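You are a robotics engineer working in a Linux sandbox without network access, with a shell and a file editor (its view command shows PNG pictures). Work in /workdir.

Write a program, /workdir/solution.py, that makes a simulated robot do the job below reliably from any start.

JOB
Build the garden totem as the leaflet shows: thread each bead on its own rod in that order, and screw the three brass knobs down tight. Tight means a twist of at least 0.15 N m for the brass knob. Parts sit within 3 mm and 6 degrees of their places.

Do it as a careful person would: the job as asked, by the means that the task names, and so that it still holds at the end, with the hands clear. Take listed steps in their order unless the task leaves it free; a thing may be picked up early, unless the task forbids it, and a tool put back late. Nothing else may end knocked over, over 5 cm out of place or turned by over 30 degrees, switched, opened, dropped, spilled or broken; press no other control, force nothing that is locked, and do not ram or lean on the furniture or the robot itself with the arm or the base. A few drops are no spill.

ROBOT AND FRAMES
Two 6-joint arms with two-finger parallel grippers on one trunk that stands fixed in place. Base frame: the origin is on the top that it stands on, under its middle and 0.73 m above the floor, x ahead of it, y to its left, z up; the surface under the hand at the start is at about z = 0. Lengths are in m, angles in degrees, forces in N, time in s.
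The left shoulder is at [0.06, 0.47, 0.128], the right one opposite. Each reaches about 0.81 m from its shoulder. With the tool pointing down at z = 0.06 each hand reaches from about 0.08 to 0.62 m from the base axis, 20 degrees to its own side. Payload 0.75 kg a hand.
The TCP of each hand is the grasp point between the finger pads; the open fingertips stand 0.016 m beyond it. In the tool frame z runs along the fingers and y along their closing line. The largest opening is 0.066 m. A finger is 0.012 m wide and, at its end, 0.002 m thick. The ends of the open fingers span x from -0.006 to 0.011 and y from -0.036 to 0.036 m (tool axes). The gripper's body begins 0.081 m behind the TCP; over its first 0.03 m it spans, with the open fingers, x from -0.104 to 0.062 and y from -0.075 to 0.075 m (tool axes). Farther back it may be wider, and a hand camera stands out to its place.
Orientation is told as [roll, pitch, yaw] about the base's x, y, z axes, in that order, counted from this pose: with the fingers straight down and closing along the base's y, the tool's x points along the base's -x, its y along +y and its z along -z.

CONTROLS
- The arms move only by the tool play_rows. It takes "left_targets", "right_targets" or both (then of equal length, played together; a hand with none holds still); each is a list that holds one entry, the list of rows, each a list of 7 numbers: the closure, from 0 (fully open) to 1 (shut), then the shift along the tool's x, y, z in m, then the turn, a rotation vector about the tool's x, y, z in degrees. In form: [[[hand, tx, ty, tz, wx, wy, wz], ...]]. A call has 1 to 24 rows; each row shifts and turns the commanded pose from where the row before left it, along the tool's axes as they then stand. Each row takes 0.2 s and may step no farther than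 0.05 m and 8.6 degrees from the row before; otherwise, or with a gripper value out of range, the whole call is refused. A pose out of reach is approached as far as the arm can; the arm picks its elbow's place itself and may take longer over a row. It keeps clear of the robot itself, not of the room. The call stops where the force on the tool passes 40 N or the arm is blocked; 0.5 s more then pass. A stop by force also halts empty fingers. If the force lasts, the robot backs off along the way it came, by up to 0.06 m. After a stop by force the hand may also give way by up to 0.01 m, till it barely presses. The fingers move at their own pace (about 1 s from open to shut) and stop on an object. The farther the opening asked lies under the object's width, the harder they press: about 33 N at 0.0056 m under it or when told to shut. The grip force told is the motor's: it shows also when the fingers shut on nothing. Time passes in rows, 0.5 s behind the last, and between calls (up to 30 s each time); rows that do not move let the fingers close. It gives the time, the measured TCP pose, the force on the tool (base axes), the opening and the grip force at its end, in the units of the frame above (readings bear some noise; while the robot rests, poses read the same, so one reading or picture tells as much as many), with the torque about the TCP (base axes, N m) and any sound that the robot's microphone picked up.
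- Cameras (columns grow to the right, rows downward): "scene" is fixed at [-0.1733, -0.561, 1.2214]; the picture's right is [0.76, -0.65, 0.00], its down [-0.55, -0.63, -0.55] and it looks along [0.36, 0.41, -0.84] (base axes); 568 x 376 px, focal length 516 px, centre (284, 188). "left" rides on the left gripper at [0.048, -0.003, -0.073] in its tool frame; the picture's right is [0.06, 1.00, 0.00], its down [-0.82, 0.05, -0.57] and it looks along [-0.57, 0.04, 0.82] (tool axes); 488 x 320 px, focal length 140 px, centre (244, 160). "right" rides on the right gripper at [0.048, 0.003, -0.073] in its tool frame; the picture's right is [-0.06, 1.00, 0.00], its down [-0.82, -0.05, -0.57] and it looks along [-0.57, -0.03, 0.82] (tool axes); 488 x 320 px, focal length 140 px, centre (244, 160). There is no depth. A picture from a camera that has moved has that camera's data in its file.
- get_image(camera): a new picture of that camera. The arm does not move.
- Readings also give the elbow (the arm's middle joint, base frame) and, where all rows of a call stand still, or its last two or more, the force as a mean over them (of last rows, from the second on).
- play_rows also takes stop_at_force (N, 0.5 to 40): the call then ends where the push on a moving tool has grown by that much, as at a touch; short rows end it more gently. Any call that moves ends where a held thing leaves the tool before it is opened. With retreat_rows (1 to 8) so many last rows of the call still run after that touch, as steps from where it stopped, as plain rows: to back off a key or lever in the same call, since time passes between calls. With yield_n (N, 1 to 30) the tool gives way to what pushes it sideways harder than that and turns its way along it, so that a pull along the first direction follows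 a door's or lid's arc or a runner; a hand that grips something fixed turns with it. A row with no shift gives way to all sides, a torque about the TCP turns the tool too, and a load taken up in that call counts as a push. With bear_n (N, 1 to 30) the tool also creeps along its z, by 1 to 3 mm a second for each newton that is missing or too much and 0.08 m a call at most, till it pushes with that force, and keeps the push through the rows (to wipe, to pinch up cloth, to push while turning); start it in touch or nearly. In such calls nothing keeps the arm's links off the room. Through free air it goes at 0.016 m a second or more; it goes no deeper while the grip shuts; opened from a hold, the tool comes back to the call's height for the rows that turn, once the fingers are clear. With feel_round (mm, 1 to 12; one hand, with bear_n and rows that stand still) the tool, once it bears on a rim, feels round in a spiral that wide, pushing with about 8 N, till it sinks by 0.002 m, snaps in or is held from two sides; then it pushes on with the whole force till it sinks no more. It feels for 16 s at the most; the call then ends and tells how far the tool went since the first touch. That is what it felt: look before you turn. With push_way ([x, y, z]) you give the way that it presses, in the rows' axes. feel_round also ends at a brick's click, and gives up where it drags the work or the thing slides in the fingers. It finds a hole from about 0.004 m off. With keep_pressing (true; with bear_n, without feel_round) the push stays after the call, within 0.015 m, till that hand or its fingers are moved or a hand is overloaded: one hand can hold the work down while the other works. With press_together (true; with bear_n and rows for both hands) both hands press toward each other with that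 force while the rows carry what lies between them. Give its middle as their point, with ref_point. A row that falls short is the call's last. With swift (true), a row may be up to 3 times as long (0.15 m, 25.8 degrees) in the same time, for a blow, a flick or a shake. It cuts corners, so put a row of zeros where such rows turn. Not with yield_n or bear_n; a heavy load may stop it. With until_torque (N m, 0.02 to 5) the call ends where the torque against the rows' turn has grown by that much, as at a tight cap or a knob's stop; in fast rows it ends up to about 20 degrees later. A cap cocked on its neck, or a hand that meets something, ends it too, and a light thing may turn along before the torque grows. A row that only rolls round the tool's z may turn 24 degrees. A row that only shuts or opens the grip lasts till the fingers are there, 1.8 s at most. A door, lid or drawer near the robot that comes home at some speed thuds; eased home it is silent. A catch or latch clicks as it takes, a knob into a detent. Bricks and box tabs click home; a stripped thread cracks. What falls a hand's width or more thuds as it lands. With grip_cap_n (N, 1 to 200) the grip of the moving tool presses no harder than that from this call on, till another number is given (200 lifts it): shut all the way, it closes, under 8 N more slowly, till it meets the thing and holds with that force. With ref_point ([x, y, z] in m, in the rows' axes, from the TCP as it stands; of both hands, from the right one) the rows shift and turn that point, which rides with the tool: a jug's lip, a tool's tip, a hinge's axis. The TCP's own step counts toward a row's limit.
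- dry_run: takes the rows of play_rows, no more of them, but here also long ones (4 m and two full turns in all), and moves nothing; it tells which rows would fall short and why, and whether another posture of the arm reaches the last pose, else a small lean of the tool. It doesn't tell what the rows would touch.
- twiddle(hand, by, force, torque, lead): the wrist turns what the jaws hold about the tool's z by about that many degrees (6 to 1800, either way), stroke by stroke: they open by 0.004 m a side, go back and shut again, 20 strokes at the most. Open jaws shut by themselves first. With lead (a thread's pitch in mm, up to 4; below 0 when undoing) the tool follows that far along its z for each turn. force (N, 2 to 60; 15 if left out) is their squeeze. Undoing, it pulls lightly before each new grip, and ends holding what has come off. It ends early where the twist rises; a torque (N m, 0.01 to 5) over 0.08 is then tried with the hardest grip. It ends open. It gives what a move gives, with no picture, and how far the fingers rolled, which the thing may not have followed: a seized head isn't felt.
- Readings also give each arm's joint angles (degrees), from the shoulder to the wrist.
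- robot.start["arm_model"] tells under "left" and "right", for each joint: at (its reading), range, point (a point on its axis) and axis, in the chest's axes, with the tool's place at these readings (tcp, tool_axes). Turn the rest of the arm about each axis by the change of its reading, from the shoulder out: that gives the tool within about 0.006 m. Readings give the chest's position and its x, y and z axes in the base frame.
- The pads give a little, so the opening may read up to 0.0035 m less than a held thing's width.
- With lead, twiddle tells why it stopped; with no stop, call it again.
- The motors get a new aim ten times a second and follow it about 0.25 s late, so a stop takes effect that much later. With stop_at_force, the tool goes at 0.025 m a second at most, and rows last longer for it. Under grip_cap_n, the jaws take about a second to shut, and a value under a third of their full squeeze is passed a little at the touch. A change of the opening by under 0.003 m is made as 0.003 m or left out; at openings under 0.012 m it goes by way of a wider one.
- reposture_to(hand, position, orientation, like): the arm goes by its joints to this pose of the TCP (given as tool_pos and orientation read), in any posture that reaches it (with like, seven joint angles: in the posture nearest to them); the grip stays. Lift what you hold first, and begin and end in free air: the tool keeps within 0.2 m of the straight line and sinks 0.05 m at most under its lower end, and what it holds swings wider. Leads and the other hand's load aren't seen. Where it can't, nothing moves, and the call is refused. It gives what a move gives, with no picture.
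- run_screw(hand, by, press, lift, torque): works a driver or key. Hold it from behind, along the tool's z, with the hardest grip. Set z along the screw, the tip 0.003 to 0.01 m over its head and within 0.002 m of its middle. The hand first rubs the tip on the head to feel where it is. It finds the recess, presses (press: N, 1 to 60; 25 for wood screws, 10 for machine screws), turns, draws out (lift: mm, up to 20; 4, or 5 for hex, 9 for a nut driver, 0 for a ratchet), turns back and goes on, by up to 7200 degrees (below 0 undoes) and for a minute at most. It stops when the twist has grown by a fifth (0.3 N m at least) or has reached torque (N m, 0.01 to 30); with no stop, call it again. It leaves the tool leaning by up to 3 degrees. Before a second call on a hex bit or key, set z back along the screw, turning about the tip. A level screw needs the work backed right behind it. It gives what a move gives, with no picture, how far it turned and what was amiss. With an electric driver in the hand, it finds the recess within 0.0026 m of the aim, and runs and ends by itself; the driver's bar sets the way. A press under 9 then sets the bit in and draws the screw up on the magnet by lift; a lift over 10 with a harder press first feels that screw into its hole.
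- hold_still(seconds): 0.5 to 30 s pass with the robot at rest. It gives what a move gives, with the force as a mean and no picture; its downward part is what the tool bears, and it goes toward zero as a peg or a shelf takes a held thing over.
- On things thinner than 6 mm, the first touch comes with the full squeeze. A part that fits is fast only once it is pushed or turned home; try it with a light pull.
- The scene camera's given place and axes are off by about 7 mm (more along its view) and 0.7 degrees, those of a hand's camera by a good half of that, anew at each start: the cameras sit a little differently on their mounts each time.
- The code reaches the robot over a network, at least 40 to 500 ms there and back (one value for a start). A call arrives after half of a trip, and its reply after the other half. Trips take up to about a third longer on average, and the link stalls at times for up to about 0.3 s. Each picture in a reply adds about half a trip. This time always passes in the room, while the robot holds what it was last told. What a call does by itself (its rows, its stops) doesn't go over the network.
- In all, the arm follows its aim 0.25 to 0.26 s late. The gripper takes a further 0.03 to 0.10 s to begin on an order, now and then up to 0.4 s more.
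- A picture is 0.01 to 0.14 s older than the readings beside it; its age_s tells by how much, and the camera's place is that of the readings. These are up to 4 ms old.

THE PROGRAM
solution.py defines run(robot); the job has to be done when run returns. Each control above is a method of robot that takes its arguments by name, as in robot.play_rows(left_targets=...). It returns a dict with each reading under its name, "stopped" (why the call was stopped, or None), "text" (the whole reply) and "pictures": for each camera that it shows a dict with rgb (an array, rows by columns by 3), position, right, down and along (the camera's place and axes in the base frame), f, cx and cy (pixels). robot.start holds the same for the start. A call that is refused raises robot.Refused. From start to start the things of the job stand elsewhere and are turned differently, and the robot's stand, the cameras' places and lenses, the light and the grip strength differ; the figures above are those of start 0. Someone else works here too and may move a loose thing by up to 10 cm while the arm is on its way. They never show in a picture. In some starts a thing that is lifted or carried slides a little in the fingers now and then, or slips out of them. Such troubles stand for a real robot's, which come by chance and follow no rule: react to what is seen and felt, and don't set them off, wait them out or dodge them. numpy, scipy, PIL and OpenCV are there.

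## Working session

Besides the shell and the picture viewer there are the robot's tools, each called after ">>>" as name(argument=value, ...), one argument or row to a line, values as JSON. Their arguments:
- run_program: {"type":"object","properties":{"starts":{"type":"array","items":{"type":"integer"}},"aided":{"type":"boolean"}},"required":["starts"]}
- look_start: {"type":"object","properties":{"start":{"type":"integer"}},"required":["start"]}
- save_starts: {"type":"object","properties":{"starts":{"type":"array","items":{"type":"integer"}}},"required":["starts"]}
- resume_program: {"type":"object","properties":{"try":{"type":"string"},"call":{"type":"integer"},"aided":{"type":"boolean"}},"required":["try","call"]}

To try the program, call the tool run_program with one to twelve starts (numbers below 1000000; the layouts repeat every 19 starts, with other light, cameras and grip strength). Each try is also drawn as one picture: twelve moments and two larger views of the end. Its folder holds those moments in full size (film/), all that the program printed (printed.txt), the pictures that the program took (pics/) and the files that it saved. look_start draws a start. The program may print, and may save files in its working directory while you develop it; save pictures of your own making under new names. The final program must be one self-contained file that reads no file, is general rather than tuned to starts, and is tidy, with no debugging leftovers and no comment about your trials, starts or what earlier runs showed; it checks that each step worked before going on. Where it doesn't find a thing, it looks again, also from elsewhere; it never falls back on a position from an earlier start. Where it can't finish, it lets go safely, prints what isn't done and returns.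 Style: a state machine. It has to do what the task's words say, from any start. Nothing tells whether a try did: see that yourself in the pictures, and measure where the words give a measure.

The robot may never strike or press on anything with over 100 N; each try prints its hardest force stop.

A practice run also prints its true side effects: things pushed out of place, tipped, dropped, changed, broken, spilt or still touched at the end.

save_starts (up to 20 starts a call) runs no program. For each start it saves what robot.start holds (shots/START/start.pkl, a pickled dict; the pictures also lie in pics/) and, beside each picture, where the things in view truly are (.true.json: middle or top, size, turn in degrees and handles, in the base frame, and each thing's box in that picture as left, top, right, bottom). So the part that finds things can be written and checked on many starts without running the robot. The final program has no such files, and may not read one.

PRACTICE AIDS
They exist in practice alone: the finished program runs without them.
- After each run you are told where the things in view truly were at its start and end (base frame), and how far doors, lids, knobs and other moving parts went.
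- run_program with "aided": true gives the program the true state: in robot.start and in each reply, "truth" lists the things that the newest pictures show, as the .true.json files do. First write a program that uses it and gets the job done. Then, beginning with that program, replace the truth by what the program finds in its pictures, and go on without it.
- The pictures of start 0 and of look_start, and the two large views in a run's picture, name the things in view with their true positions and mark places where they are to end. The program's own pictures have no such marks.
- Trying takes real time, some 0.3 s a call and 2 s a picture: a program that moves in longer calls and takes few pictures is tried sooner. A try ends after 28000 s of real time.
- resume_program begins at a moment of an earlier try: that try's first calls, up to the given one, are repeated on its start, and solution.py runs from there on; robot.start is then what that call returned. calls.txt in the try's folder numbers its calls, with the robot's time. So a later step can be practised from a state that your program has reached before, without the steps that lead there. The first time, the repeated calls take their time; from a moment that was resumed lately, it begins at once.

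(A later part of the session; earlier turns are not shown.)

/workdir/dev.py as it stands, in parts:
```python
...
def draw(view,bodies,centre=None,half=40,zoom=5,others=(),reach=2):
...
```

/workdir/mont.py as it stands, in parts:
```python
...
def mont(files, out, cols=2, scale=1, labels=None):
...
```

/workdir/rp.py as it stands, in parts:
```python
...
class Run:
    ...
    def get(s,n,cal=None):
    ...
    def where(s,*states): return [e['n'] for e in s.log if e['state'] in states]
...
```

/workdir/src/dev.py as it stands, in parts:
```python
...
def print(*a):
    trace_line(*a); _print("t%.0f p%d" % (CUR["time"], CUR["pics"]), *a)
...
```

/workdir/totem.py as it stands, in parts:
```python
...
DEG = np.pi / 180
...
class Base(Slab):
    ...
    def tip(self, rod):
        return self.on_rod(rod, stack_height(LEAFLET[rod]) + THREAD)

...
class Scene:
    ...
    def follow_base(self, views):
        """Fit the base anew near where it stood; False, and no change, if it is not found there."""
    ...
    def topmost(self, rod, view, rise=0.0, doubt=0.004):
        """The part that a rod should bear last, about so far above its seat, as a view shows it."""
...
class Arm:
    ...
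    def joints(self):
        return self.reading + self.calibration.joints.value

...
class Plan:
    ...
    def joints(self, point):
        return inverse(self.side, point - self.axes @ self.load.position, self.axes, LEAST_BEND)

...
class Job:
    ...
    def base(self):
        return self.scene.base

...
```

```bash
cd /workdir && sed -n 1,42p runs/031_start45/trace.txt | cut -c1-150; echo ...; awk '/^thread t301/{f=1} /^thread t354/{f=0} f' runs/031_start45/trace.txt | cut -c1-150;  echo ...; awk '/^verify t6[12][0-9]/{f=1} /^thread t712/{f=0} f' runs/031_start45/trace.txt | cut -c1-150; grep -A3 "green barrel #" runs/031_start45/trace.txt | cut -c1-130 | head -70
```

```text
survey t0 c0 p0 cpu0 
shift_base t86 c48 p20 cpu13 
     follow_base True 0.26 [ 0.3 -0.4 -2.1] [-0.  -0.8 -0.9]
     move [-0.6 -0.8 -0.3]
     move [ -0.1 -4.6 -15.5]
     move [ -0.  -6.2 -15.1]
     move [ 0.  -4. -10.6]
     move [-8.4 -3.2 -9.7]
     move [-8.9 -3. -9.8]
     move [ -9.2 -3. -10.7]
     move [ -8.1 -2.3 -10.5]
     move [-0.1 -0.6 2.8]
     move [ 0.1 -1.1 -1. ]
survey t148 c66 p21 cpu13 
approach t229 c112 p41 cpu26 rod 0 green disc #1
     best_plan left cost 1.0 lean 0 slant 0 rod False at [301.1 347.7 21.6] gap 66
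     follow_part True 0.87 [-0.5 -0.3 -0.1] at [300.6 347.4 21.6]
grasp t247 c116 p42 cpu26 rod 0 green disc #1
     move [ 0.2 -0.4 0. ]
     centre [ 0.2 -0.4 0. ]
     move [-0.3 0.2 -0.6]
inspect t255 c119 p42 cpu26 rod 0 green disc #1
     fit_load 0.66 [2.9 0.1 8.8] tilt -0 (was [3.1 0. 8.6] -0) gap 51.0
     best_plan left cost 0.7 lean 0 slant 0 rod True at [364.6 39.2 79.5] gap 61
aim t255 c120 p43 cpu26 rod 0 green disc #1
     fit_load 0.67 [3. 0.1 8.8] tilt -0 (was [2.9 0.1 8.8] -0) gap 51.0
     follow_base True 0.79 [-0.7 -0.1 -0.5] [ 0.2 -0.1 -0.1]
     follow_rod True 0.38 [-0. -0.1 -0. ] tip [363.6 38.6 162. ]
     best_plan left cost 0.5 lean 0 slant 0 rod True at [363.8 38.8 79.7] gap 61
thread t260 c122 p44 cpu26 rod 0 green disc #1
     move [0.8 0.1 0.1]
     centre [-0.3 0.  3.7]
     move [ 0.3 -0.2 -1.1]
release t270 c127 p44 cpu27 rod 0 white round #1
     move [ 0.4 0.1 -3.1]
     move [ 1.  0.2 -2. ]
verify t279 c130 p44 cpu27 rod 0 white round #1
     follow_base True 0.68 [ 0.2 -0. -0.6] [-0.3 -0.4  0. ]
     topmost 0.90 [0.1 0.2 2.4]
approach t281 c132 p45 cpu27 rod 1 blue barrel #1
     best_plan left cost 1.4 lean 0 slant 0 rod False at [228.9 242.6 25. ] gap 48
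     follow_part True 0.42 [-0.3 0. -0.1] at [228.6 242.6 24.9]
...
thread t301 c141 p48 cpu27 rod 1 blue barrel #1
     move [-0.6 -0.6 -2.4]
     centre [-0.3 0.1 8.5]
     move [-0.2 -0.8 -1.4]
release t310 c145 p48 cpu27 rod 1 yellow disc #1
     move [-0.2 -1.1 -1.4]
     move [ 1.6 -0.1 -0.4]
verify t320 c148 p48 cpu27 rod 1 yellow disc #1
     follow_base True 0.49 [0.6 0.2 0.5] [-0.3  0.2 -0. ]
     topmost 0.35 [-1.2 0.4 3.2]
approach t323 c150 p49 cpu28 rod 2 brown round #1
     best_plan left cost 0.9 lean 0 slant 0 rod False at [304.1 240.5 26.8] gap 53
approach: there is no clear way
recover t323 c150 p49 cpu28 rod 2 brown round #1
examine t328 c152 p49 cpu28 rod 2 brown round #2
     recognise True 0.61 [303.6 241.4 26.7] tilt 0
approach t336 c157 p51 cpu28 rod 2 brown round #2
     best_plan left cost 0.9 lean 0 slant 0 rod False at [303.6 241.4 26.7] gap 53
     follow_part True 0.62 [ 0.5 -0.8 -0.8] at [304.1 240.6 25.9]
grasp t340 c160 p52 cpu29 rod 2 brown round #2
     move [-0.5 0.3 -0.1]
     centre [-0.5 0.3 -0.1]
     move [ 0.9 -0.9 -0.9]
inspect t349 c163 p52 cpu29 rod 2 brown round #2
     fit_load 0.51 [2.3 0. 2.7] tilt 0 (was [2.6 0. 3.5] 0) gap 33.9
     best_plan left cost 0.8 lean 0 slant 0 rod True at [208.4 10.6 96.4] gap 44
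aim t349 c164 p53 cpu29 rod 2 brown round #2
     fit_load 0.47 [2.3 0. 2.8] tilt 0 (was [2.3 0. 2.7] 0) gap 33.9
     follow_base True 0.57 [-0.4 0.2 0.1] [-0.1  0.   0. ]
     follow_rod True 0.30 [-0.1 0.4 -0. ] tip [207.7 11.1 168.2]
     best_plan left cost 0.7 lean 0 slant 0 rod True at [207.7 11.  95.6] gap 44
...
release t719 c340 p95 cpu40 rod 2 green barrel #3
     move [-0.4 -0.5 -0.5]
     move [ 0.8 -0.3 -0. ]
verify t726 c343 p95 cpu40 rod 2 green barrel #3
     follow_base True 0.53 [-0.3 -0.2 0.9] [ 0.1  0.  -0.1]
     topmost 0.91 [-0.4 0.  0.5]
approach t728 c345 p96 cpu40 rod 0 blue disc #1
--
approach t837 c398 p106 cpu42 rod 2 green barrel #1
     best_plan right cost 0.6 lean 0 slant 0 rod False at [ 300.6 -320.1  25.1] gap 48
     follow_part False 0.29 [-1.7 0.1 -0.1] at [ 300.6 -320.1  25.1]
examine t848 c402 p107 cpu43 rod 2 green barrel #2
     recognise True 0.38 [ 299.3 -320.4  25.1] tilt 0
approach t853 c407 p109 cpu43 rod 2 green barrel #2
     best_plan right cost 0.5 lean 0 slant 0 rod False at [ 299.3 -320.4  25.1] gap 48
     follow_part False 0.26 [-0.2 0.5 -0. ] at [ 299.3 -320.4  25.1]
examine t857 c410 p110 cpu43 rod 2 green barrel #3
     recognise True 0.38 [ 299.1 -320.4  24.9] tilt 0
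approach t862 c415 p112 cpu44 rod 2 green barrel #3
     best_plan right cost 0.5 lean 0 slant 0 rod False at [ 299.1 -320.4  24.9] gap 48
     follow_part False 0.26 [-0.3 0.9 -0. ] at [ 299.1 -320.4  24.9]
examine t866 c418 p113 cpu44 rod 2 green barrel #4
     recognise True 0.38 [ 299.3 -320.4  24.8] tilt 0
approach t871 c423 p115 cpu45 rod 2 green barrel #4
     best_plan right cost 0.5 lean 0 slant 0 rod False at [ 299.3 -320.4  24.8] gap 48
     follow_part False 0.26 [-0.2 0.5 0.1] at [ 299.3 -320.4  24.8]
approach t875 c426 p116 cpu45 rod 0 yellow barrel #1
--
examine t978 c479 p126 cpu48 rod 2 green barrel #5
     recognise True 0.40 [ 299.7 -319.7  24.5] tilt 0
approach t987 c484 p128 cpu49 rod 2 green barrel #5
     best_plan right cost 0.6 lean 0 slant 0 rod False at [ 299.7 -319.7  24.5] gap 48
     follow_part False 0.25 [-0.7 0.2 0.1] at [ 299.7 -319.7  24.5]
examine t992 c487 p129 cpu49 rod 2 green barrel #6
     recognise True 0.38 [ 299.2 -320.6  25.4] tilt 0
approach t997 c492 p131 cpu50 rod 2 green barrel #6
     best_plan right cost 0.6 lean 0 slant 0 rod False at [ 299.2 -320.6  25.4] gap 48
     follow_part False 0.27 [-0.4 0.7 -0. ] at [ 299.2 -320.6  25.4]
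examine t1001 c495 p132 cpu50 rod 2 green barrel #7
     recognise True 0.36 [ 299.3 -320.5  25.6] tilt 0
approach t1006 c500 p134 cpu51 rod 2 green barrel #7
     best_plan right cost 0.6 lean 0 slant 0 rod False at [ 299.3 -320.5  25.6] gap 48
     follow_part False 0.27 [-0.4 0.2 -0.2] at [ 299.3 -320.5  25.6]
examine t1010 c503 p135 cpu51 rod 2 green barrel #8
     recognise True 0.38 [ 299.2 -320.6  25. ] tilt 0
approach t1015 c508 p137 cpu51 rod 2 green barrel #8
     best_plan right cost 0.6 lean 0 slant 0 rod False at [ 299.2 -320.6  25. ] gap 48
     follow_part False 0.27 [-0.3 0.8 0. ] at [ 299.2 -320.6  25. ]
approach t1020 c511 p138 cpu52 rod 1 blue round #1
--
examine t1087 c551 p146 cpu54 rod 2 green barrel #9
     recognise True 0.39 [ 299.6 -319.9  25.3] tilt 0
approach t1096 c556 p148 cpu54 rod 2 green barrel #9
     best_plan right cost 0.6 lean 0 slant 0 rod False at [ 299.6 -319.9  25.3] gap 48
     follow_part True 0.42 [ 0.4 0.2 -0.3] at [ 300. -319.7  25. ]
grasp t1100 c559 p149 cpu54 rod 2 green barrel #9
     move [-0.3 -0.6 -0.1]
     centre [-0.3 -0.6 -0.1]
     move [ 0.2 -0.3 -0.1]
inspect t1109 c562 p149 cpu55 rod 2 green barrel #9
     fit_load 0.42 [ 1.9 -0.1 3.7] tilt 0 (was [1.6 0. 4.1] 0) gap 29.0
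     best_plan right cost 0.4 lean 0 slant 0 rod True at [207.4  9.8 126. ] gap 39
aim t1109 c563 p150 cpu55 rod 2 green barrel #9
     fit_load 0.33 [ 1.7 -0.1 3.8] tilt 0 (was [ 1.9 -0.1 3.7] 0) gap 29.0
     follow_base True 0.49 [-0.8 -0.3 0.8] [ 0.1  0.1 -0.2]
     follow_rod True 0.33 [-0.6 -0.8 -0. ] tip [206.4  9. 169. ]
--
thread t1114 c565 p151 cpu55 rod 2 green barrel #9
     move [ 0.3 -0.3 -0.9]
     centre [ 0.3 -0.3 3.1]
```

View /workdir/runs/031_start45/film.png

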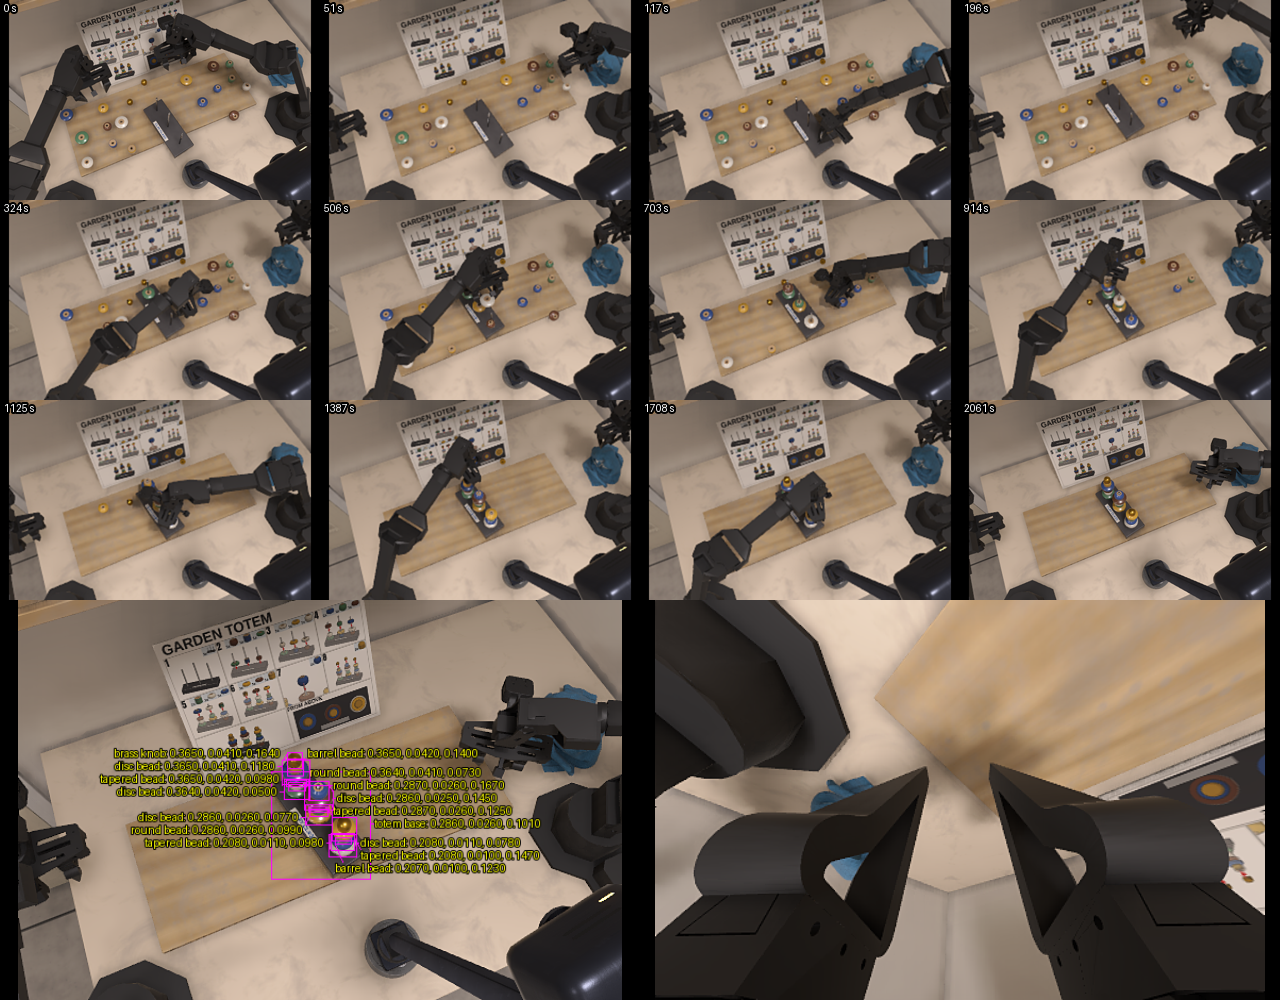

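```bash
cd /workdir && awk '/^thread t1247/{f=1} f' runs/031_start45/trace.txt | cut -c1-130 | grep -v "^     move\|^     centre" | awk 'NR<12 || (NR>48)' | head -190
```

```text
thread t1247 c627 p166 cpu65 rod 0 brass knob #2
screw t1256 c632 p166 cpu65 rod 0 brass knob #2
     roll -129 -> -149 twist 0.01 gap 24.4
     roll 299 -> 149 twist 0.04 gap 24.4
regrip t1266 c636 p166 cpu65 rod 0 brass knob #2
     topmost 0.60 [ 2.5 -1.6 5.6]
screw t1276 c642 p167 cpu65 rod 0 brass knob #2
     roll 300 -> 149 twist 0.05 gap 24.1
regrip t1282 c644 p167 cpu65 rod 0 brass knob #2
     topmost 0.59 [ 0.1 -0.3 4.8]
screw t1289 c649 p168 cpu66 rod 0 brass knob #2
     recognise True 0.64 [ 473.1 -170.3  12.7] tilt 125
approach t1428 c721 p177 cpu67 rod 2 brass knob #1
     best_plan right cost 19.1 lean 14 slant 137 rod False at [ 473.1 -170.3  12.7] gap 43
     follow_part True 0.61 [ 0.2 -1.  0.1] at [ 473.4 -171.2  12.8]
grasp t1441 c725 p178 cpu68 rod 2 brass knob #1
inspect t1450 c728 p178 cpu68 rod 2 brass knob #1
     fit_load 0.65 [-1.2 0.1 8.3] tilt 121 (was [ 0.8 -0. 10.4] 131) gap 24.4
     best_plan right cost 13.7 lean 31 slant 121 rod False at [240. -80.  25.1] gap 35
put_down t1450 c729 p179 cpu68 rod 2 brass knob #1
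     fit_load 0.65 [-2.4 -0. 10.9] tilt 140 (was [-1.2 0.1 8.3] 121) gap 24.4
examine t1469 c735 p180 cpu69 rod 2 brass knob #2
     recognise True 0.57 [243.4 -88.  24.1] tilt 92
approach t1480 c741 p182 cpu70 rod 2 brass knob #2
     best_plan right cost 11.7 lean 13 slant 105 rod False at [243.4 -88.  24.1] gap 43
     follow_part True 0.70 [-0.6 -1.8 -0.9] at [242.8 -89.7 23.2]
grasp t1492 c745 p183 cpu71 rod 2 brass knob #2
inspect t1506 c752 p183 cpu71 rod 2 brass knob #2
     fit_load 0.56 [-1.7 -0.1 7. ] tilt -103 (was [-0. -0.  7.6] -103) gap 24.1
     best_plan right cost 9.8 lean 13 slant 103 rod False at [220. 140. 26.] gap 35
put_down t1506 c753 p184 cpu72 rod 2 brass knob #2
     fit_load 0.61 [-1.1 0.1 6.4] tilt -103 (was [-1.7 -0.1 7. ] -103) gap 24.1
examine t1524 c759 p185 cpu75 rod 2 brass knob #3
     recognise True 0.73 [221.3 137.4 24.5] tilt 93
approach t1543 c766 p187 cpu75 rod 2 brass knob #3
     best_plan left cost 5.4 lean 37 slant 56 rod False at [221.3 137.4 24.5] gap 43
     follow_part True 0.88 [ 1. -1.7 0.1] at [222.3 135.7 24.6]
grasp t1558 c770 p188 cpu79 rod 2 brass knob #3
inspect t1569 c775 p188 cpu79 rod 2 brass knob #3
     fit_load 0.76 [-0.1 0.  7.3] tilt -57 (was [-0.2 -0.  7.6] -57) gap 24.4
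     best_plan left cost 4.1 lean 47 slant 57 rod False at [400. 280.  28.6] gap 35
put_down t1569 c776 p189 cpu79 rod 2 brass knob #3
     fit_load 0.71 [-0.1 0.1 7.2] tilt -57 (was [-0.1 0.  7.3] -57) gap 24.4
examine t1590 c783 p190 cpu80 rod 2 brass knob #4
     recognise True 0.79 [400.3 278.6 22.2] tilt 0
approach t1598 c788 p192 cpu81 rod 2 brass knob #4
     best_plan left cost 0.6 lean 0 slant 0 rod False at [400.3 278.6 22.2] gap 43
     follow_part True 0.89 [-2. -0.6 -0.1] at [398.3 278.  22.1]
grasp t1610 c792 p193 cpu82 rod 2 brass knob #4
inspect t1622 c797 p193 cpu82 rod 2 brass knob #4
     fit_load 0.78 [0.8 0.1 4.5] tilt -0 (was [ 0.5 -0.  5.6] -0) gap 24.1
     best_plan left cost 0.3 lean 0 slant 0 rod True at [209.2 10.4 179.3] gap 34
aim t1622 c798 p194 cpu82 rod 2 brass knob #4
     fit_load 0.78 [0.8 0.1 4.5] tilt -0 (was [0.8 0.1 4.5] -0) gap 24.1
     follow_base True 0.59 [0.3 1.2 0.9] [-0.2  0.3  0.7]
     follow_rod True 0.39 [-0.7 0.5 -0. ] tip [209.8 11.6 169.5]
     best_plan left cost 0.2 lean 1 slant 0 rod True at [209.9 11.6 180.5] gap 34
thread t1627 c800 p195 cpu82 rod 2 brass knob #4
screw t1637 c806 p195 cpu82 rod 2 brass knob #4
     roll -157 -> -150 twist 0.00 gap 4.3
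    ! 1642.9 [] stopped in row 2 (left hand): the held thing left the tool; the commanded pose is now the measured one
     roll 300 -> -134 twist -0.04 gap 0.0
regrip t1644 c810 p195 cpu82 rod 2 brass knob #4
     topmost 0.53 [ 0.8 -2.8 6.4]
screw t1651 c816 p196 cpu82 rod 2 brass knob #4
     roll 299 -> 149 twist 0.03 gap 23.8
regrip t1658 c818 p196 cpu82 rod 2 brass knob #4
     topmost 0.51 [ 0.3 -0.5 5.6]
screw t1666 c824 p197 cpu82 rod 2 brass knob #4
     roll 300 -> 149 twist 0.03 gap 24.1
regrip t1673 c826 p197 cpu82 rod 2 brass knob #4
     topmost 0.51 [-0. -0.3 4.8]
screw t1680 c831 p198 cpu82 rod 2 brass knob #4
     roll 300 -> 149 twist 0.06 gap 23.8
regrip t1686 c833 p198 cpu83 rod 2 brass knob #4
     topmost 0.51 [-0. -0.4 3.9]
screw t1694 c838 p199 cpu83 rod 2 brass knob #4
     roll 300 -> 149 twist 0.05 gap 23.8
regrip t1700 c840 p199 cpu83 rod 2 brass knob #4
     topmost 0.49 [ 0.2 -0.  3.1]
screw t1710 c845 p200 cpu83 rod 2 brass knob #4
     roll 299 -> 149 twist 0.03 gap 24.1
regrip t1716 c847 p200 cpu83 rod 2 brass knob #4
     topmost 0.47 [-0.2 -0.4 2.3]
screw t1724 c852 p201 cpu83 rod 2 brass knob #4
     roll 300 -> 149 twist 0.05 gap 24.1
regrip t1731 c854 p201 cpu83 rod 2 brass knob #4
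     topmost 0.43 [-1.  0.5 1.5]
screw t1742 c861 p202 cpu83 rod 2 brass knob #4
     roll 299 -> 149 twist 0.04 gap 23.8
regrip t1748 c863 p202 cpu83 rod 2 brass knob #4
     topmost 0.47 [-0.2 0.1 0.6]
screw t1763 c872 p203 cpu83 rod 2 brass knob #4
    ! 1765.7 [] stopped in row 11 (left hand): the torque grew by the amount asked; the commanded pose is now the measured one
     roll 298 -> -18 twist -0.13 gap 24.1
regrip t1767 c874 p203 cpu83 rod 2 brass knob #4
     topmost 0.23 None
regrip: the knob does not show on its rod
recover t1768 c876 p204 cpu83 rod 2 brass knob #4
verify t1771 c878 p204 cpu83 rod 2 brass knob #5
     follow_base True 0.60 [-0.2 1.4 1.1] [0.3 0.1 0.3]
     topmost 0.60 None
     follow_base True 0.61 [-0.1 -0.2 1.9] [ 0.3  0.1 -0.1]
     topmost 0.35 [ 0.1 -0.4 0.5]
regrip t1785 c886 p206 cpu83 rod 2 brass knob #5
     topmost 0.33 [ 0.8 -0.9 0.5]
screw t1798 c894 p207 cpu83 rod 2 brass knob #5
    ! 1799.2 [] stopped in row 2 (left hand): the torque grew by the amount asked; the commanded pose is now the measured one
     roll 299 -> -146 twist -0.15 gap 24.1
regrip t1800 c896 p207 cpu83 rod 2 brass knob #5
     topmost 0.35 [-2.5 3.  0.4]
tighten t1806 c902 p208 cpu83 rod 2 brass knob #5
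     roll 3 -> -39 twist 0.15 gap 24.1
     roll 3 -> -36 twist 0.23 gap 24.1
     roll 3 -> -33 twist 0.24 gap 24.1
     roll 3 -> -30 twist 0.26 gap 24.1
     roll 3 -> -27 twist 0.30 gap 24.1
     roll 3 -> -24 twist 0.30 gap 24.1
     roll 3 -> -21 twist 0.37 gap 24.1
examine t1815 c911 p208 cpu83 rod 1 brass knob #1
     recognise True 0.84 [437.  30.6 20.3] tilt 4
approach t1829 c917 p210 cpu84 rod 1 brass knob #1
     best_plan none
approach: there is no way to grasp the part
recover t1829 c917 p210 cpu84 rod 1 brass knob #1
examine t1832 c919 p210 cpu84 rod 1 brass knob #2
     recognise True 0.76 [437.4 30.4 21.9] tilt 0
approach t1840 c924 p212 cpu85 rod 1 brass knob #2
     best_plan none
approach: there is no way to grasp the part
recover t1840 c924 p212 cpu85 rod 1 brass knob #2
examine t1843 c926 p212 cpu85 rod 1 brass knob #3
     recognise True 0.79 [437.3 30.5 22.7] tilt 0
approach t1851 c931 p214 cpu86 rod 1 brass knob #3
     best_plan none
approach: there is no way to grasp the part
recover t1851 c931 p214 cpu86 rod 1 brass knob #3
examine t1854 c933 p214 cpu86 rod 1 brass knob #4
     recognise True 0.82 [437.3 30.4 22.4] tilt 0
approach t1862 c938 p216 cpu87 rod 1 brass knob #4
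     best_plan none
approach: there is no way to grasp the part
recover t1862 c938 p216 cpu87 rod 1 brass knob #4
examine t1865 c940 p216 cpu87 rod 1 brass knob #5
     recognise True 0.79 [437.6 30.3 22.1] tilt 0
approach t1873 c945 p218 cpu88 rod 1 brass knob #5
     best_plan none
approach: there is no way to grasp the part
recover t1873 c945 p218 cpu88 rod 1 brass knob #5
examine t1876 c947 p218 cpu88 rod 1 brass knob #6
     recognise True 0.79 [437.6 30.4 22.2] tilt 0
approach t1884 c952 p220 cpu89 rod 1 brass knob #6
     best_plan right cost 6.6 lean 35 slant 35 rod False at [437.6 30.4 22.2] gap 35
     follow_part True 0.86 [-1.2 2.6 -0.1] at [436.4 32.9 22.1]
grasp t1896 c957 p221 cpu89 rod 1 brass knob #6
inspect t1910 c964 p221 cpu89 rod 1 brass knob #6
     fit_load 0.86 [ 4.6 -0.2 16.8] tilt -37 (was [ 6.9 -0. 15.9] -37) gap 24.4
     best_plan right cost 4.8 lean 27 slant 37 rod False at [220. 180.  25.5] gap 35
put_down t1910 c965 p222 cpu89 rod 1 brass knob #6
     fit_load 0.86 [ 4.7 -0.1 16.8] tilt -37 (was [ 4.6 -0.2 16.8] -37) gap 24.4
examine t1926 c971 p223 cpu89 rod 1 brass knob #7
     recognise True 0.87 [218.4 175.  23. ] tilt 0
approach t1942 c978 p225 cpu90 rod 1 brass knob #7
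     best_plan left cost 0.6 lean 0 slant 0 rod False at [218.4 175.  23. ] gap 43
     follow_part True 0.92 [ 0.5 -0.6 -0.3] at [218.9 174.4 22.6]
grasp t1948 c981 p226 cpu91 rod 1 brass knob #7
inspect t1956 c984 p226 cpu91 rod 1 brass knob #7
     fit_load 0.77 [-0.8 0.1 6.9] tilt 0 (was [-1.1 0.  7.4] 0) gap 24.4
     best_plan left cost 0.3 lean 0 slant 0 rod True at [286.  24.7 203.2] gap 34
aim t1956 c985 p227 cpu92 rod 1 brass knob #7
     fit_load 0.77 [-1.1 -0.  7.3] tilt 0 (was [-0.8 0.1 6.9] 0) gap 24.4
     follow_base True 0.62 [ 0.8 -0.7 0.4] [-0.   0.2 -0.1]
     follow_rod True 0.44 [-0.6 0.3 -0. ] tip [286.4 25.1 190.7]
     best_plan left cost 0.1 lean 0 slant 0 rod True at [286.4 25.1 201.7] gap 34
thread t1961 c987 p228 cpu92 rod 1 brass knob #7
screw t1967 c990 p228 cpu92 rod 1 brass knob #7
     roll -135 -> -149 twist 0.02 gap 24.4
     roll 299 -> 149 twist 0.03 gap 24.4
    ! 1977.4 ['heard: thud'] None
regrip t1977 c994 p228 cpu92 rod 1 brass knob #7
     topmost 0.03 None
regrip: the knob does not show on its rod
recover t1981 c996 p229 cpu92 rod 1 brass knob #7
verify t1984 c998 p229 cpu92 rod 1 brass knob #8
     follow_base True 0.62 [ 1.7 -1.3 0.6] [ 0.6  0.3 -0. ]
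     topmost 0.00 None
     follow_base True 0.48 [-0.1 -1.1 -0.2] [-0.1  0.   0.2]
     topmost 0.02 None
     follow_base True 0.55 [-1.1 2. -0.1] [0.2 0.1 0.2]
     topmost 0.00 None
```

```bash
cd /workdir && cat mont.py && cat > e3.py <<'EOF'
from rp import *
np.set_printoptions(precision=1,suppress=True)
R=Run('031_start45');ims=[]
for n,rise in [(195,None),(196,5.7),(197,5.6),(203,.6),(204,0),(205,0),(206,0),(207,0),(208,0)]:
    v,S=R.get(n);rod=v.entry['rod'];b0=S.base.tip(rod)
    s='%d %s roll %.0f tip %s'%(n,v.entry['state'],v.joints[5]/DEG,b0*1000)
    if rise is not None:
        k=S.topmost(rod,v,rise/1000,0.0002);k2=S.topmost(rod,v,rise/1000,0.004)
        s+=' knob %s free %s in tool %s'%(k and k.position*1000,k2 and k2.position*1000, k and (k.position-v.tool_position)@v.tool_axes*1000)
    ok=S.follow_base([v]);s+=' base %s %s'%(ok,S.base.tip(rod)*1000)
    print(s)
    if n in (196,204,207,208): ims.append(draw(v,[S.base],S.base.tip(rod),70,4))
mont(ims,'m.png',2)
EOF
python e3.py
```

```text
import sys, numpy as np
from PIL import Image, ImageDraw
def mont(files, out, cols=2, scale=1, labels=None):
    ims=[Image.open(f).convert('RGB') if isinstance(f,str) else Image.fromarray(f) for f in files]
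    ims=[i.resize((int(i.width*scale),int(i.height*scale)),Image.LANCZOS) for i in ims]
    w=max(i.width for i in ims);h=max(i.height for i in ims)
    rows=(len(ims)+cols-1)//cols
    M=Image.new('RGB',(w*cols,h*rows))
    for k,i in enumerate(ims):
        d=ImageDraw.Draw(i)
        l=labels[k] if labels else (files[k] if isinstance(files[k],str) else str(k))
        d.text((2,2),str(l)[-40:],fill=(255,0,255))
        M.paste(i,((k%cols)*w,(k//cols)*h))
    M.save(out)
if __name__=='__main__':
    mont(sys.argv[4:],sys.argv[1],int(sys.argv[2]),float(sys.argv[3]))
195 aim roll 3 tip [209.2  10.4 168.3] base True [210.5  11.  169.5]
196 regrip roll -154 tip [209.8  11.6 169.5] knob [210.7   9.3 176.1] free [211.   11.2 173.3] in tool [-3.9 -5.   6. ] base True [211.3  11.  171.3]
197 regrip roll -153 tip [210.6   8.7 169.5] knob [210.9   8.2 176. ] free [211.    8.9 175.1] in tool [-0.4  1.6  3.5] base True [211.4  10.4 171.4]
203 regrip roll -153 tip [209.8   7.6 169.5] knob [209.7   7.7 171.1] free [209.7   7.9 170.8] in tool [-0.7  1.3  4.3] base True [209.9   9.1 168.4]
204 regrip roll -98 tip [209.7   7.7 169.5] knob None free [209.5   7.8 167.9] in tool None base True [209.3   7.8 169.5]
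205 verify roll -98 tip [209.7   7.7 169.5] knob None free None in tool None base True [209.2   7.4 169.2]
206 verify roll -107 tip [209.2   7.4 169.2] knob [208.6   7.5 170.3] free [209.    7.2 171.2] in tool [34.3 52.5 40.6] base True [209.1   7.4 170.1]
207 regrip roll -153 tip [209.1   7.4 170.1] knob [209.9   6.7 171.1] free [210.    7.2 170.3] in tool [-0.3 -0.7 27.3] base True [210.4   8.1 168.3]
208 regrip roll -44 tip [209.9   6.5 170.1] knob [207.6   9.3 171. ] free [209.7   7.9 167. ] in tool [ 1.   1.7 10.5] base True [208.7   8.9 168.3]
```

View /workdir/m.png

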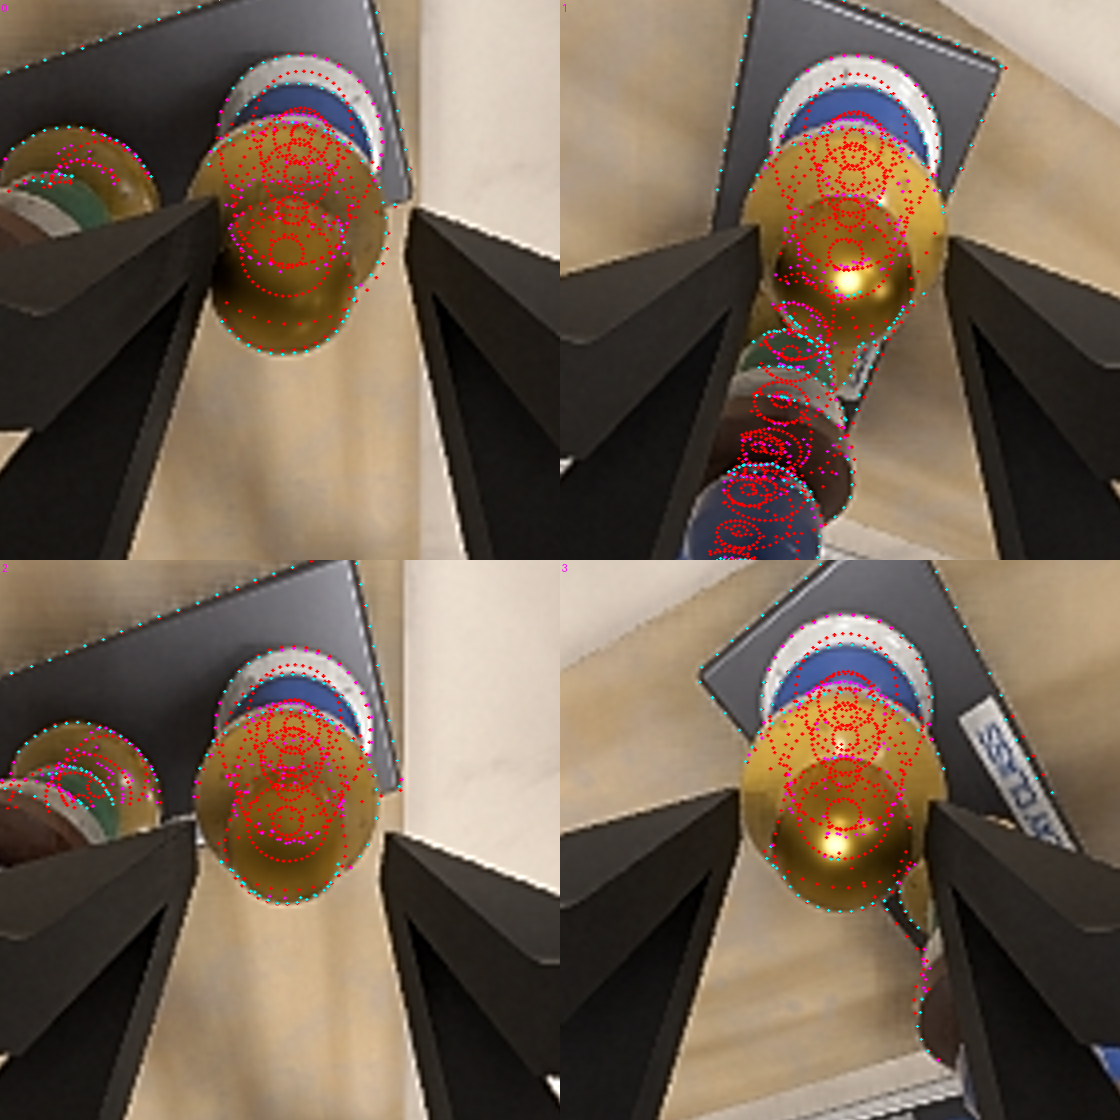

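```bash
cd /workdir && for r in 031_start39 031_start45; do echo $r; tail -n 42 runs/$r/trace.txt | cut -c1-130 | head -28; done; ls runs/031_start39/film; grep -n "^search" runs/031_start39/trace.txt
```

```text
031_start39
     roll 3 -> -135 twist 0.15 gap 24.1
     roll 3 -> -132 twist 0.16 gap 24.1
     roll 3 -> -129 twist 0.15 gap 24.1
regrip t1618 c723 p150 cpu64 rod 1 brass knob #1
     topmost 0.49 [-0.9 1.  0.4]
     centre [-0.2 -0.2 -0.7]
tighten t1624 c728 p151 cpu64 rod 1 brass knob #1
     roll 3 -> -92 twist 0.20 gap 24.1
     roll 3 -> -89 twist 0.18 gap 24.1
     roll 3 -> -86 twist 0.17 gap 24.1
     roll 3 -> -83 twist 0.18 gap 24.1
     roll 3 -> -80 twist 0.22 gap 24.1
     roll 3 -> -77 twist 0.18 gap 24.1
     roll 3 -> -74 twist 0.16 gap 24.1
regrip t1632 c736 p151 cpu64 rod 1 brass knob #1
     topmost 0.50 [0.2 1.4 0.4]
     centre [ 0.2 -0.7 -1.2]
tighten t1635 c739 p152 cpu64 rod 1 brass knob #1
     roll 3 -> -38 twist 0.21 gap 24.1
     roll 3 -> -35 twist 0.23 gap 24.1
     roll 3 -> -32 twist 0.28 gap 24.1
     roll 3 -> -29 twist 0.23 gap 24.1
     roll 3 -> -26 twist 0.27 gap 24.1
     roll 3 -> -23 twist 0.22 gap 24.1
     roll 3 -> -20 twist 0.20 gap 24.1
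search t1645 c748 p152 cpu64 rod 0 brass knob #5
     follow_base True 0.50 [-0.6 -0.1 -0.8] [-0.2 -0.6 -0. ]
     follow_base True 0.51 [ 0.  0.5 -0.4] [-0.1 -0.7  0.2]
031_start45
     fit_load 0.77 [-1.1 -0.  7.3] tilt 0 (was [-0.8 0.1 6.9] 0) gap 24.4
     follow_base True 0.62 [ 0.8 -0.7 0.4] [-0.   0.2 -0.1]
     follow_rod True 0.44 [-0.6 0.3 -0. ] tip [286.4 25.1 190.7]
     best_plan left cost 0.1 lean 0 slant 0 rod True at [286.4 25.1 201.7] gap 34
thread t1961 c987 p228 cpu92 rod 1 brass knob #7
     move [-0.2 0.5 -0.9]
     centre [-0.2 0.5 3.1]
     move [ 0.1 -0.1 2.5]
screw t1967 c990 p228 cpu92 rod 1 brass knob #7
     move [ 0.1 -0.2 2.7]
     roll -135 -> -149 twist 0.02 gap 24.4
     roll 299 -> 149 twist 0.03 gap 24.4
    ! 1977.4 ['heard: thud'] None
regrip t1977 c994 p228 cpu92 rod 1 brass knob #7
     topmost 0.03 None
regrip: the knob does not show on its rod
recover t1981 c996 p229 cpu92 rod 1 brass knob #7
verify t1984 c998 p229 cpu92 rod 1 brass knob #8
     follow_base True 0.62 [ 1.7 -1.3 0.6] [ 0.6  0.3 -0. ]
     topmost 0.00 None
     follow_base True 0.48 [-0.1 -1.1 -0.2] [-0.1  0.   0.2]
     topmost 0.02 None
     follow_base True 0.55 [-1.1 2. -0.1] [0.2 0.1 0.2]
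     topmost 0.00 None
     follow_base True 0.48 [ 0.4 -0.8 -0.6] [ 0.5  0.5 -0.1]
search t1995 c1004 p232 cpu93 rod 1 brass knob #9
     follow_base True 0.59 [-0.  0.9 0.4] [ 0.4  0.2 -0.2]
     follow_base True 0.57 [-0. -0.  0.6] [0.2 0.2 0. ]
00_0s.png
01_54s.png
02_96s.png
03_183s.png
04_261s.png
05_415s.png
06_575s.png
07_839s.png
08_984s.png
09_1211s.png
10_1417s.png
11_1729s.png
769:search t1645 c748 p152 cpu64 rod 0 brass knob #5
```

```bash
cd /workdir && python - <<'EOF'
from rp import *
for name,out in (('031_start39','m.png'),('031_start45','m2.png')):
    R=Run(name);ns=R.where('search');print(ns)
    fs=[R.files[n-1] for n in ns[:10]]+[R.dir+'/film/'+sorted(os.listdir(R.dir+'/film'))[-1]]
    mont(fs,out,3,1,labels=[str(n) for n in ns[:10]]+['film'])
EOF
```

```text
[153, 154, 155, 156, 157, 158, 159, 160, 161, 162, 163, 164, 165, 166, 167, 168, 169, 170, 171, 172]
[81, 82, 83, 84, 85, 86, 87, 88, 89, 90, 233, 234, 235, 236, 237, 238, 239, 240, 241, 242, 243, 244, 245, 246, 247, 248, 249, 250]
```

View /workdir/m.png

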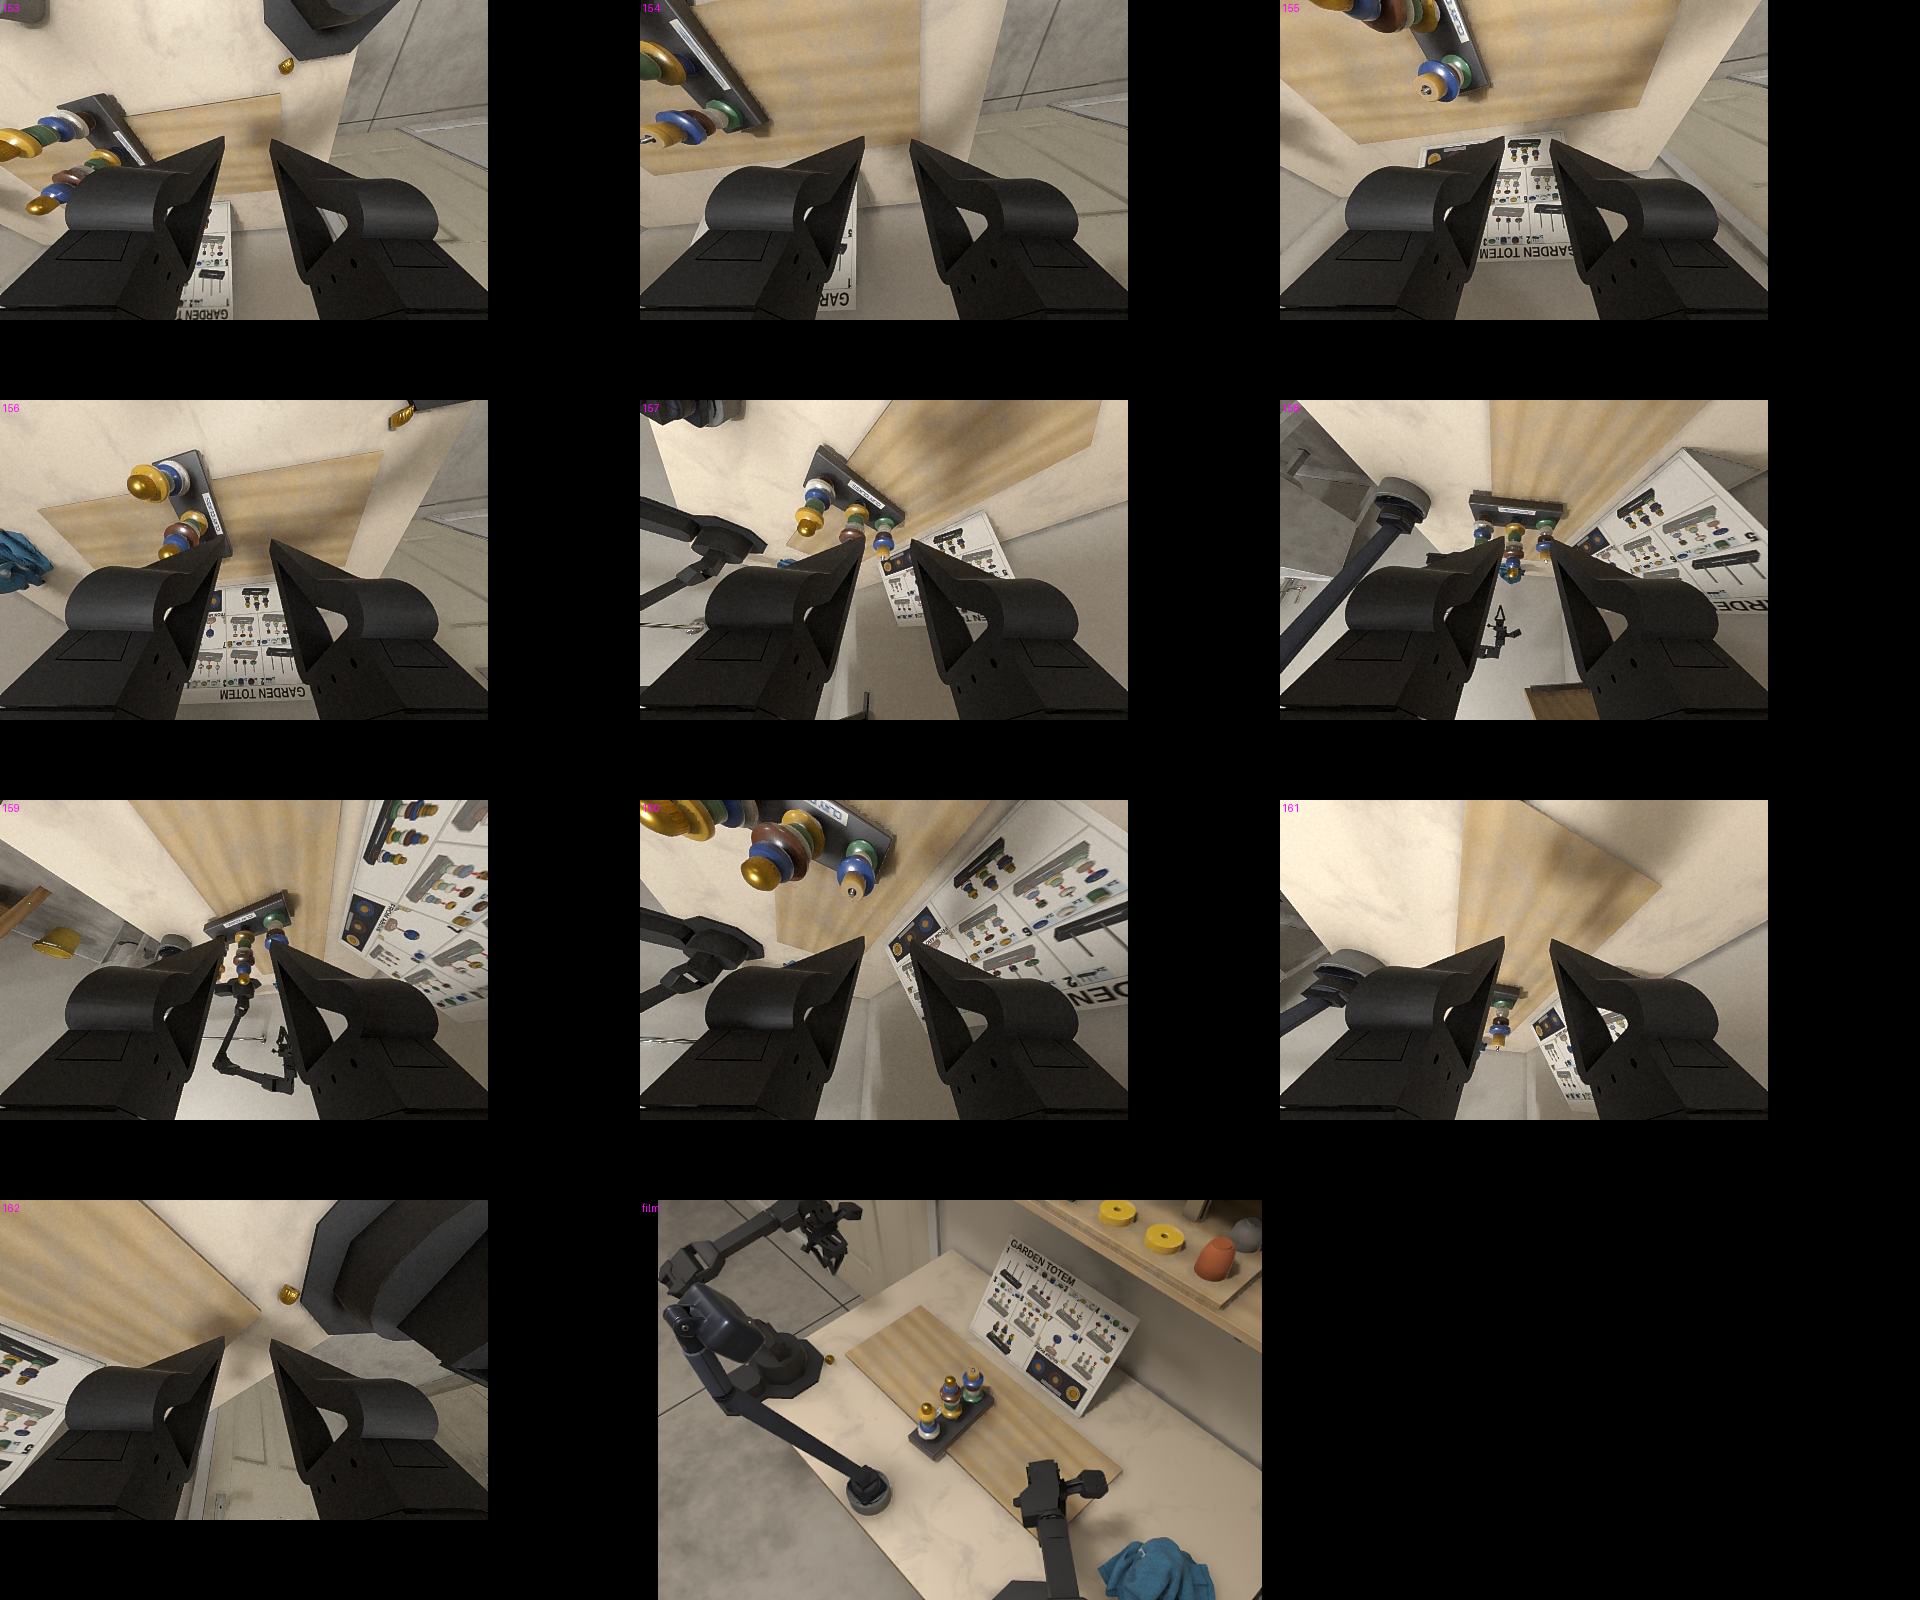

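```bash
cd /workdir && grep -l "feel_round\|bear_n" *.py src_old*/*.py | head; grep -n "feel_round\|bear_n" exp*.py | cut -c1-220 | head; cat ed.py; cat w1.py | head -60
```

```text
exp5.py
exp5.py:41:    r=A.play([[1,0,0,0,0,0,0]]*8,bear_n=3);kn(A.pic());print(true_pose(A)[0])
import glob
def sub(a,b):
    fs=[f for f in glob.glob('/workdir/src/*.py') if a in open(f).read()]
    assert len(fs)==1,(fs,a)
    s=open(fs[0]).read();assert s.count(a)==1,(s.count(a),a)
    open(fs[0],'w').write(s.replace(a,b))
def block(start,end,new):
    fs=[f for f in glob.glob('/workdir/src/p*.py') if start in open(f).read()]
    assert len(fs)==1,(fs,start)
    s=open(fs[0]).read();assert s.count(start)==1;i=s.index(start);j=s.index(end,i+1) if end else len(s)
    open(fs[0],'w').write(s[:i]+new+s[j:])
from rp import *
R=Run('023_start1')
for n in range(62,72):
    v,S=R.get(n);print(n,v.entry['state'],(v.reading/DEG).round(1),(v.tool_position*1000).round(),round(angle_between(v.tool_axes[:,2],-UP)/DEG))
```

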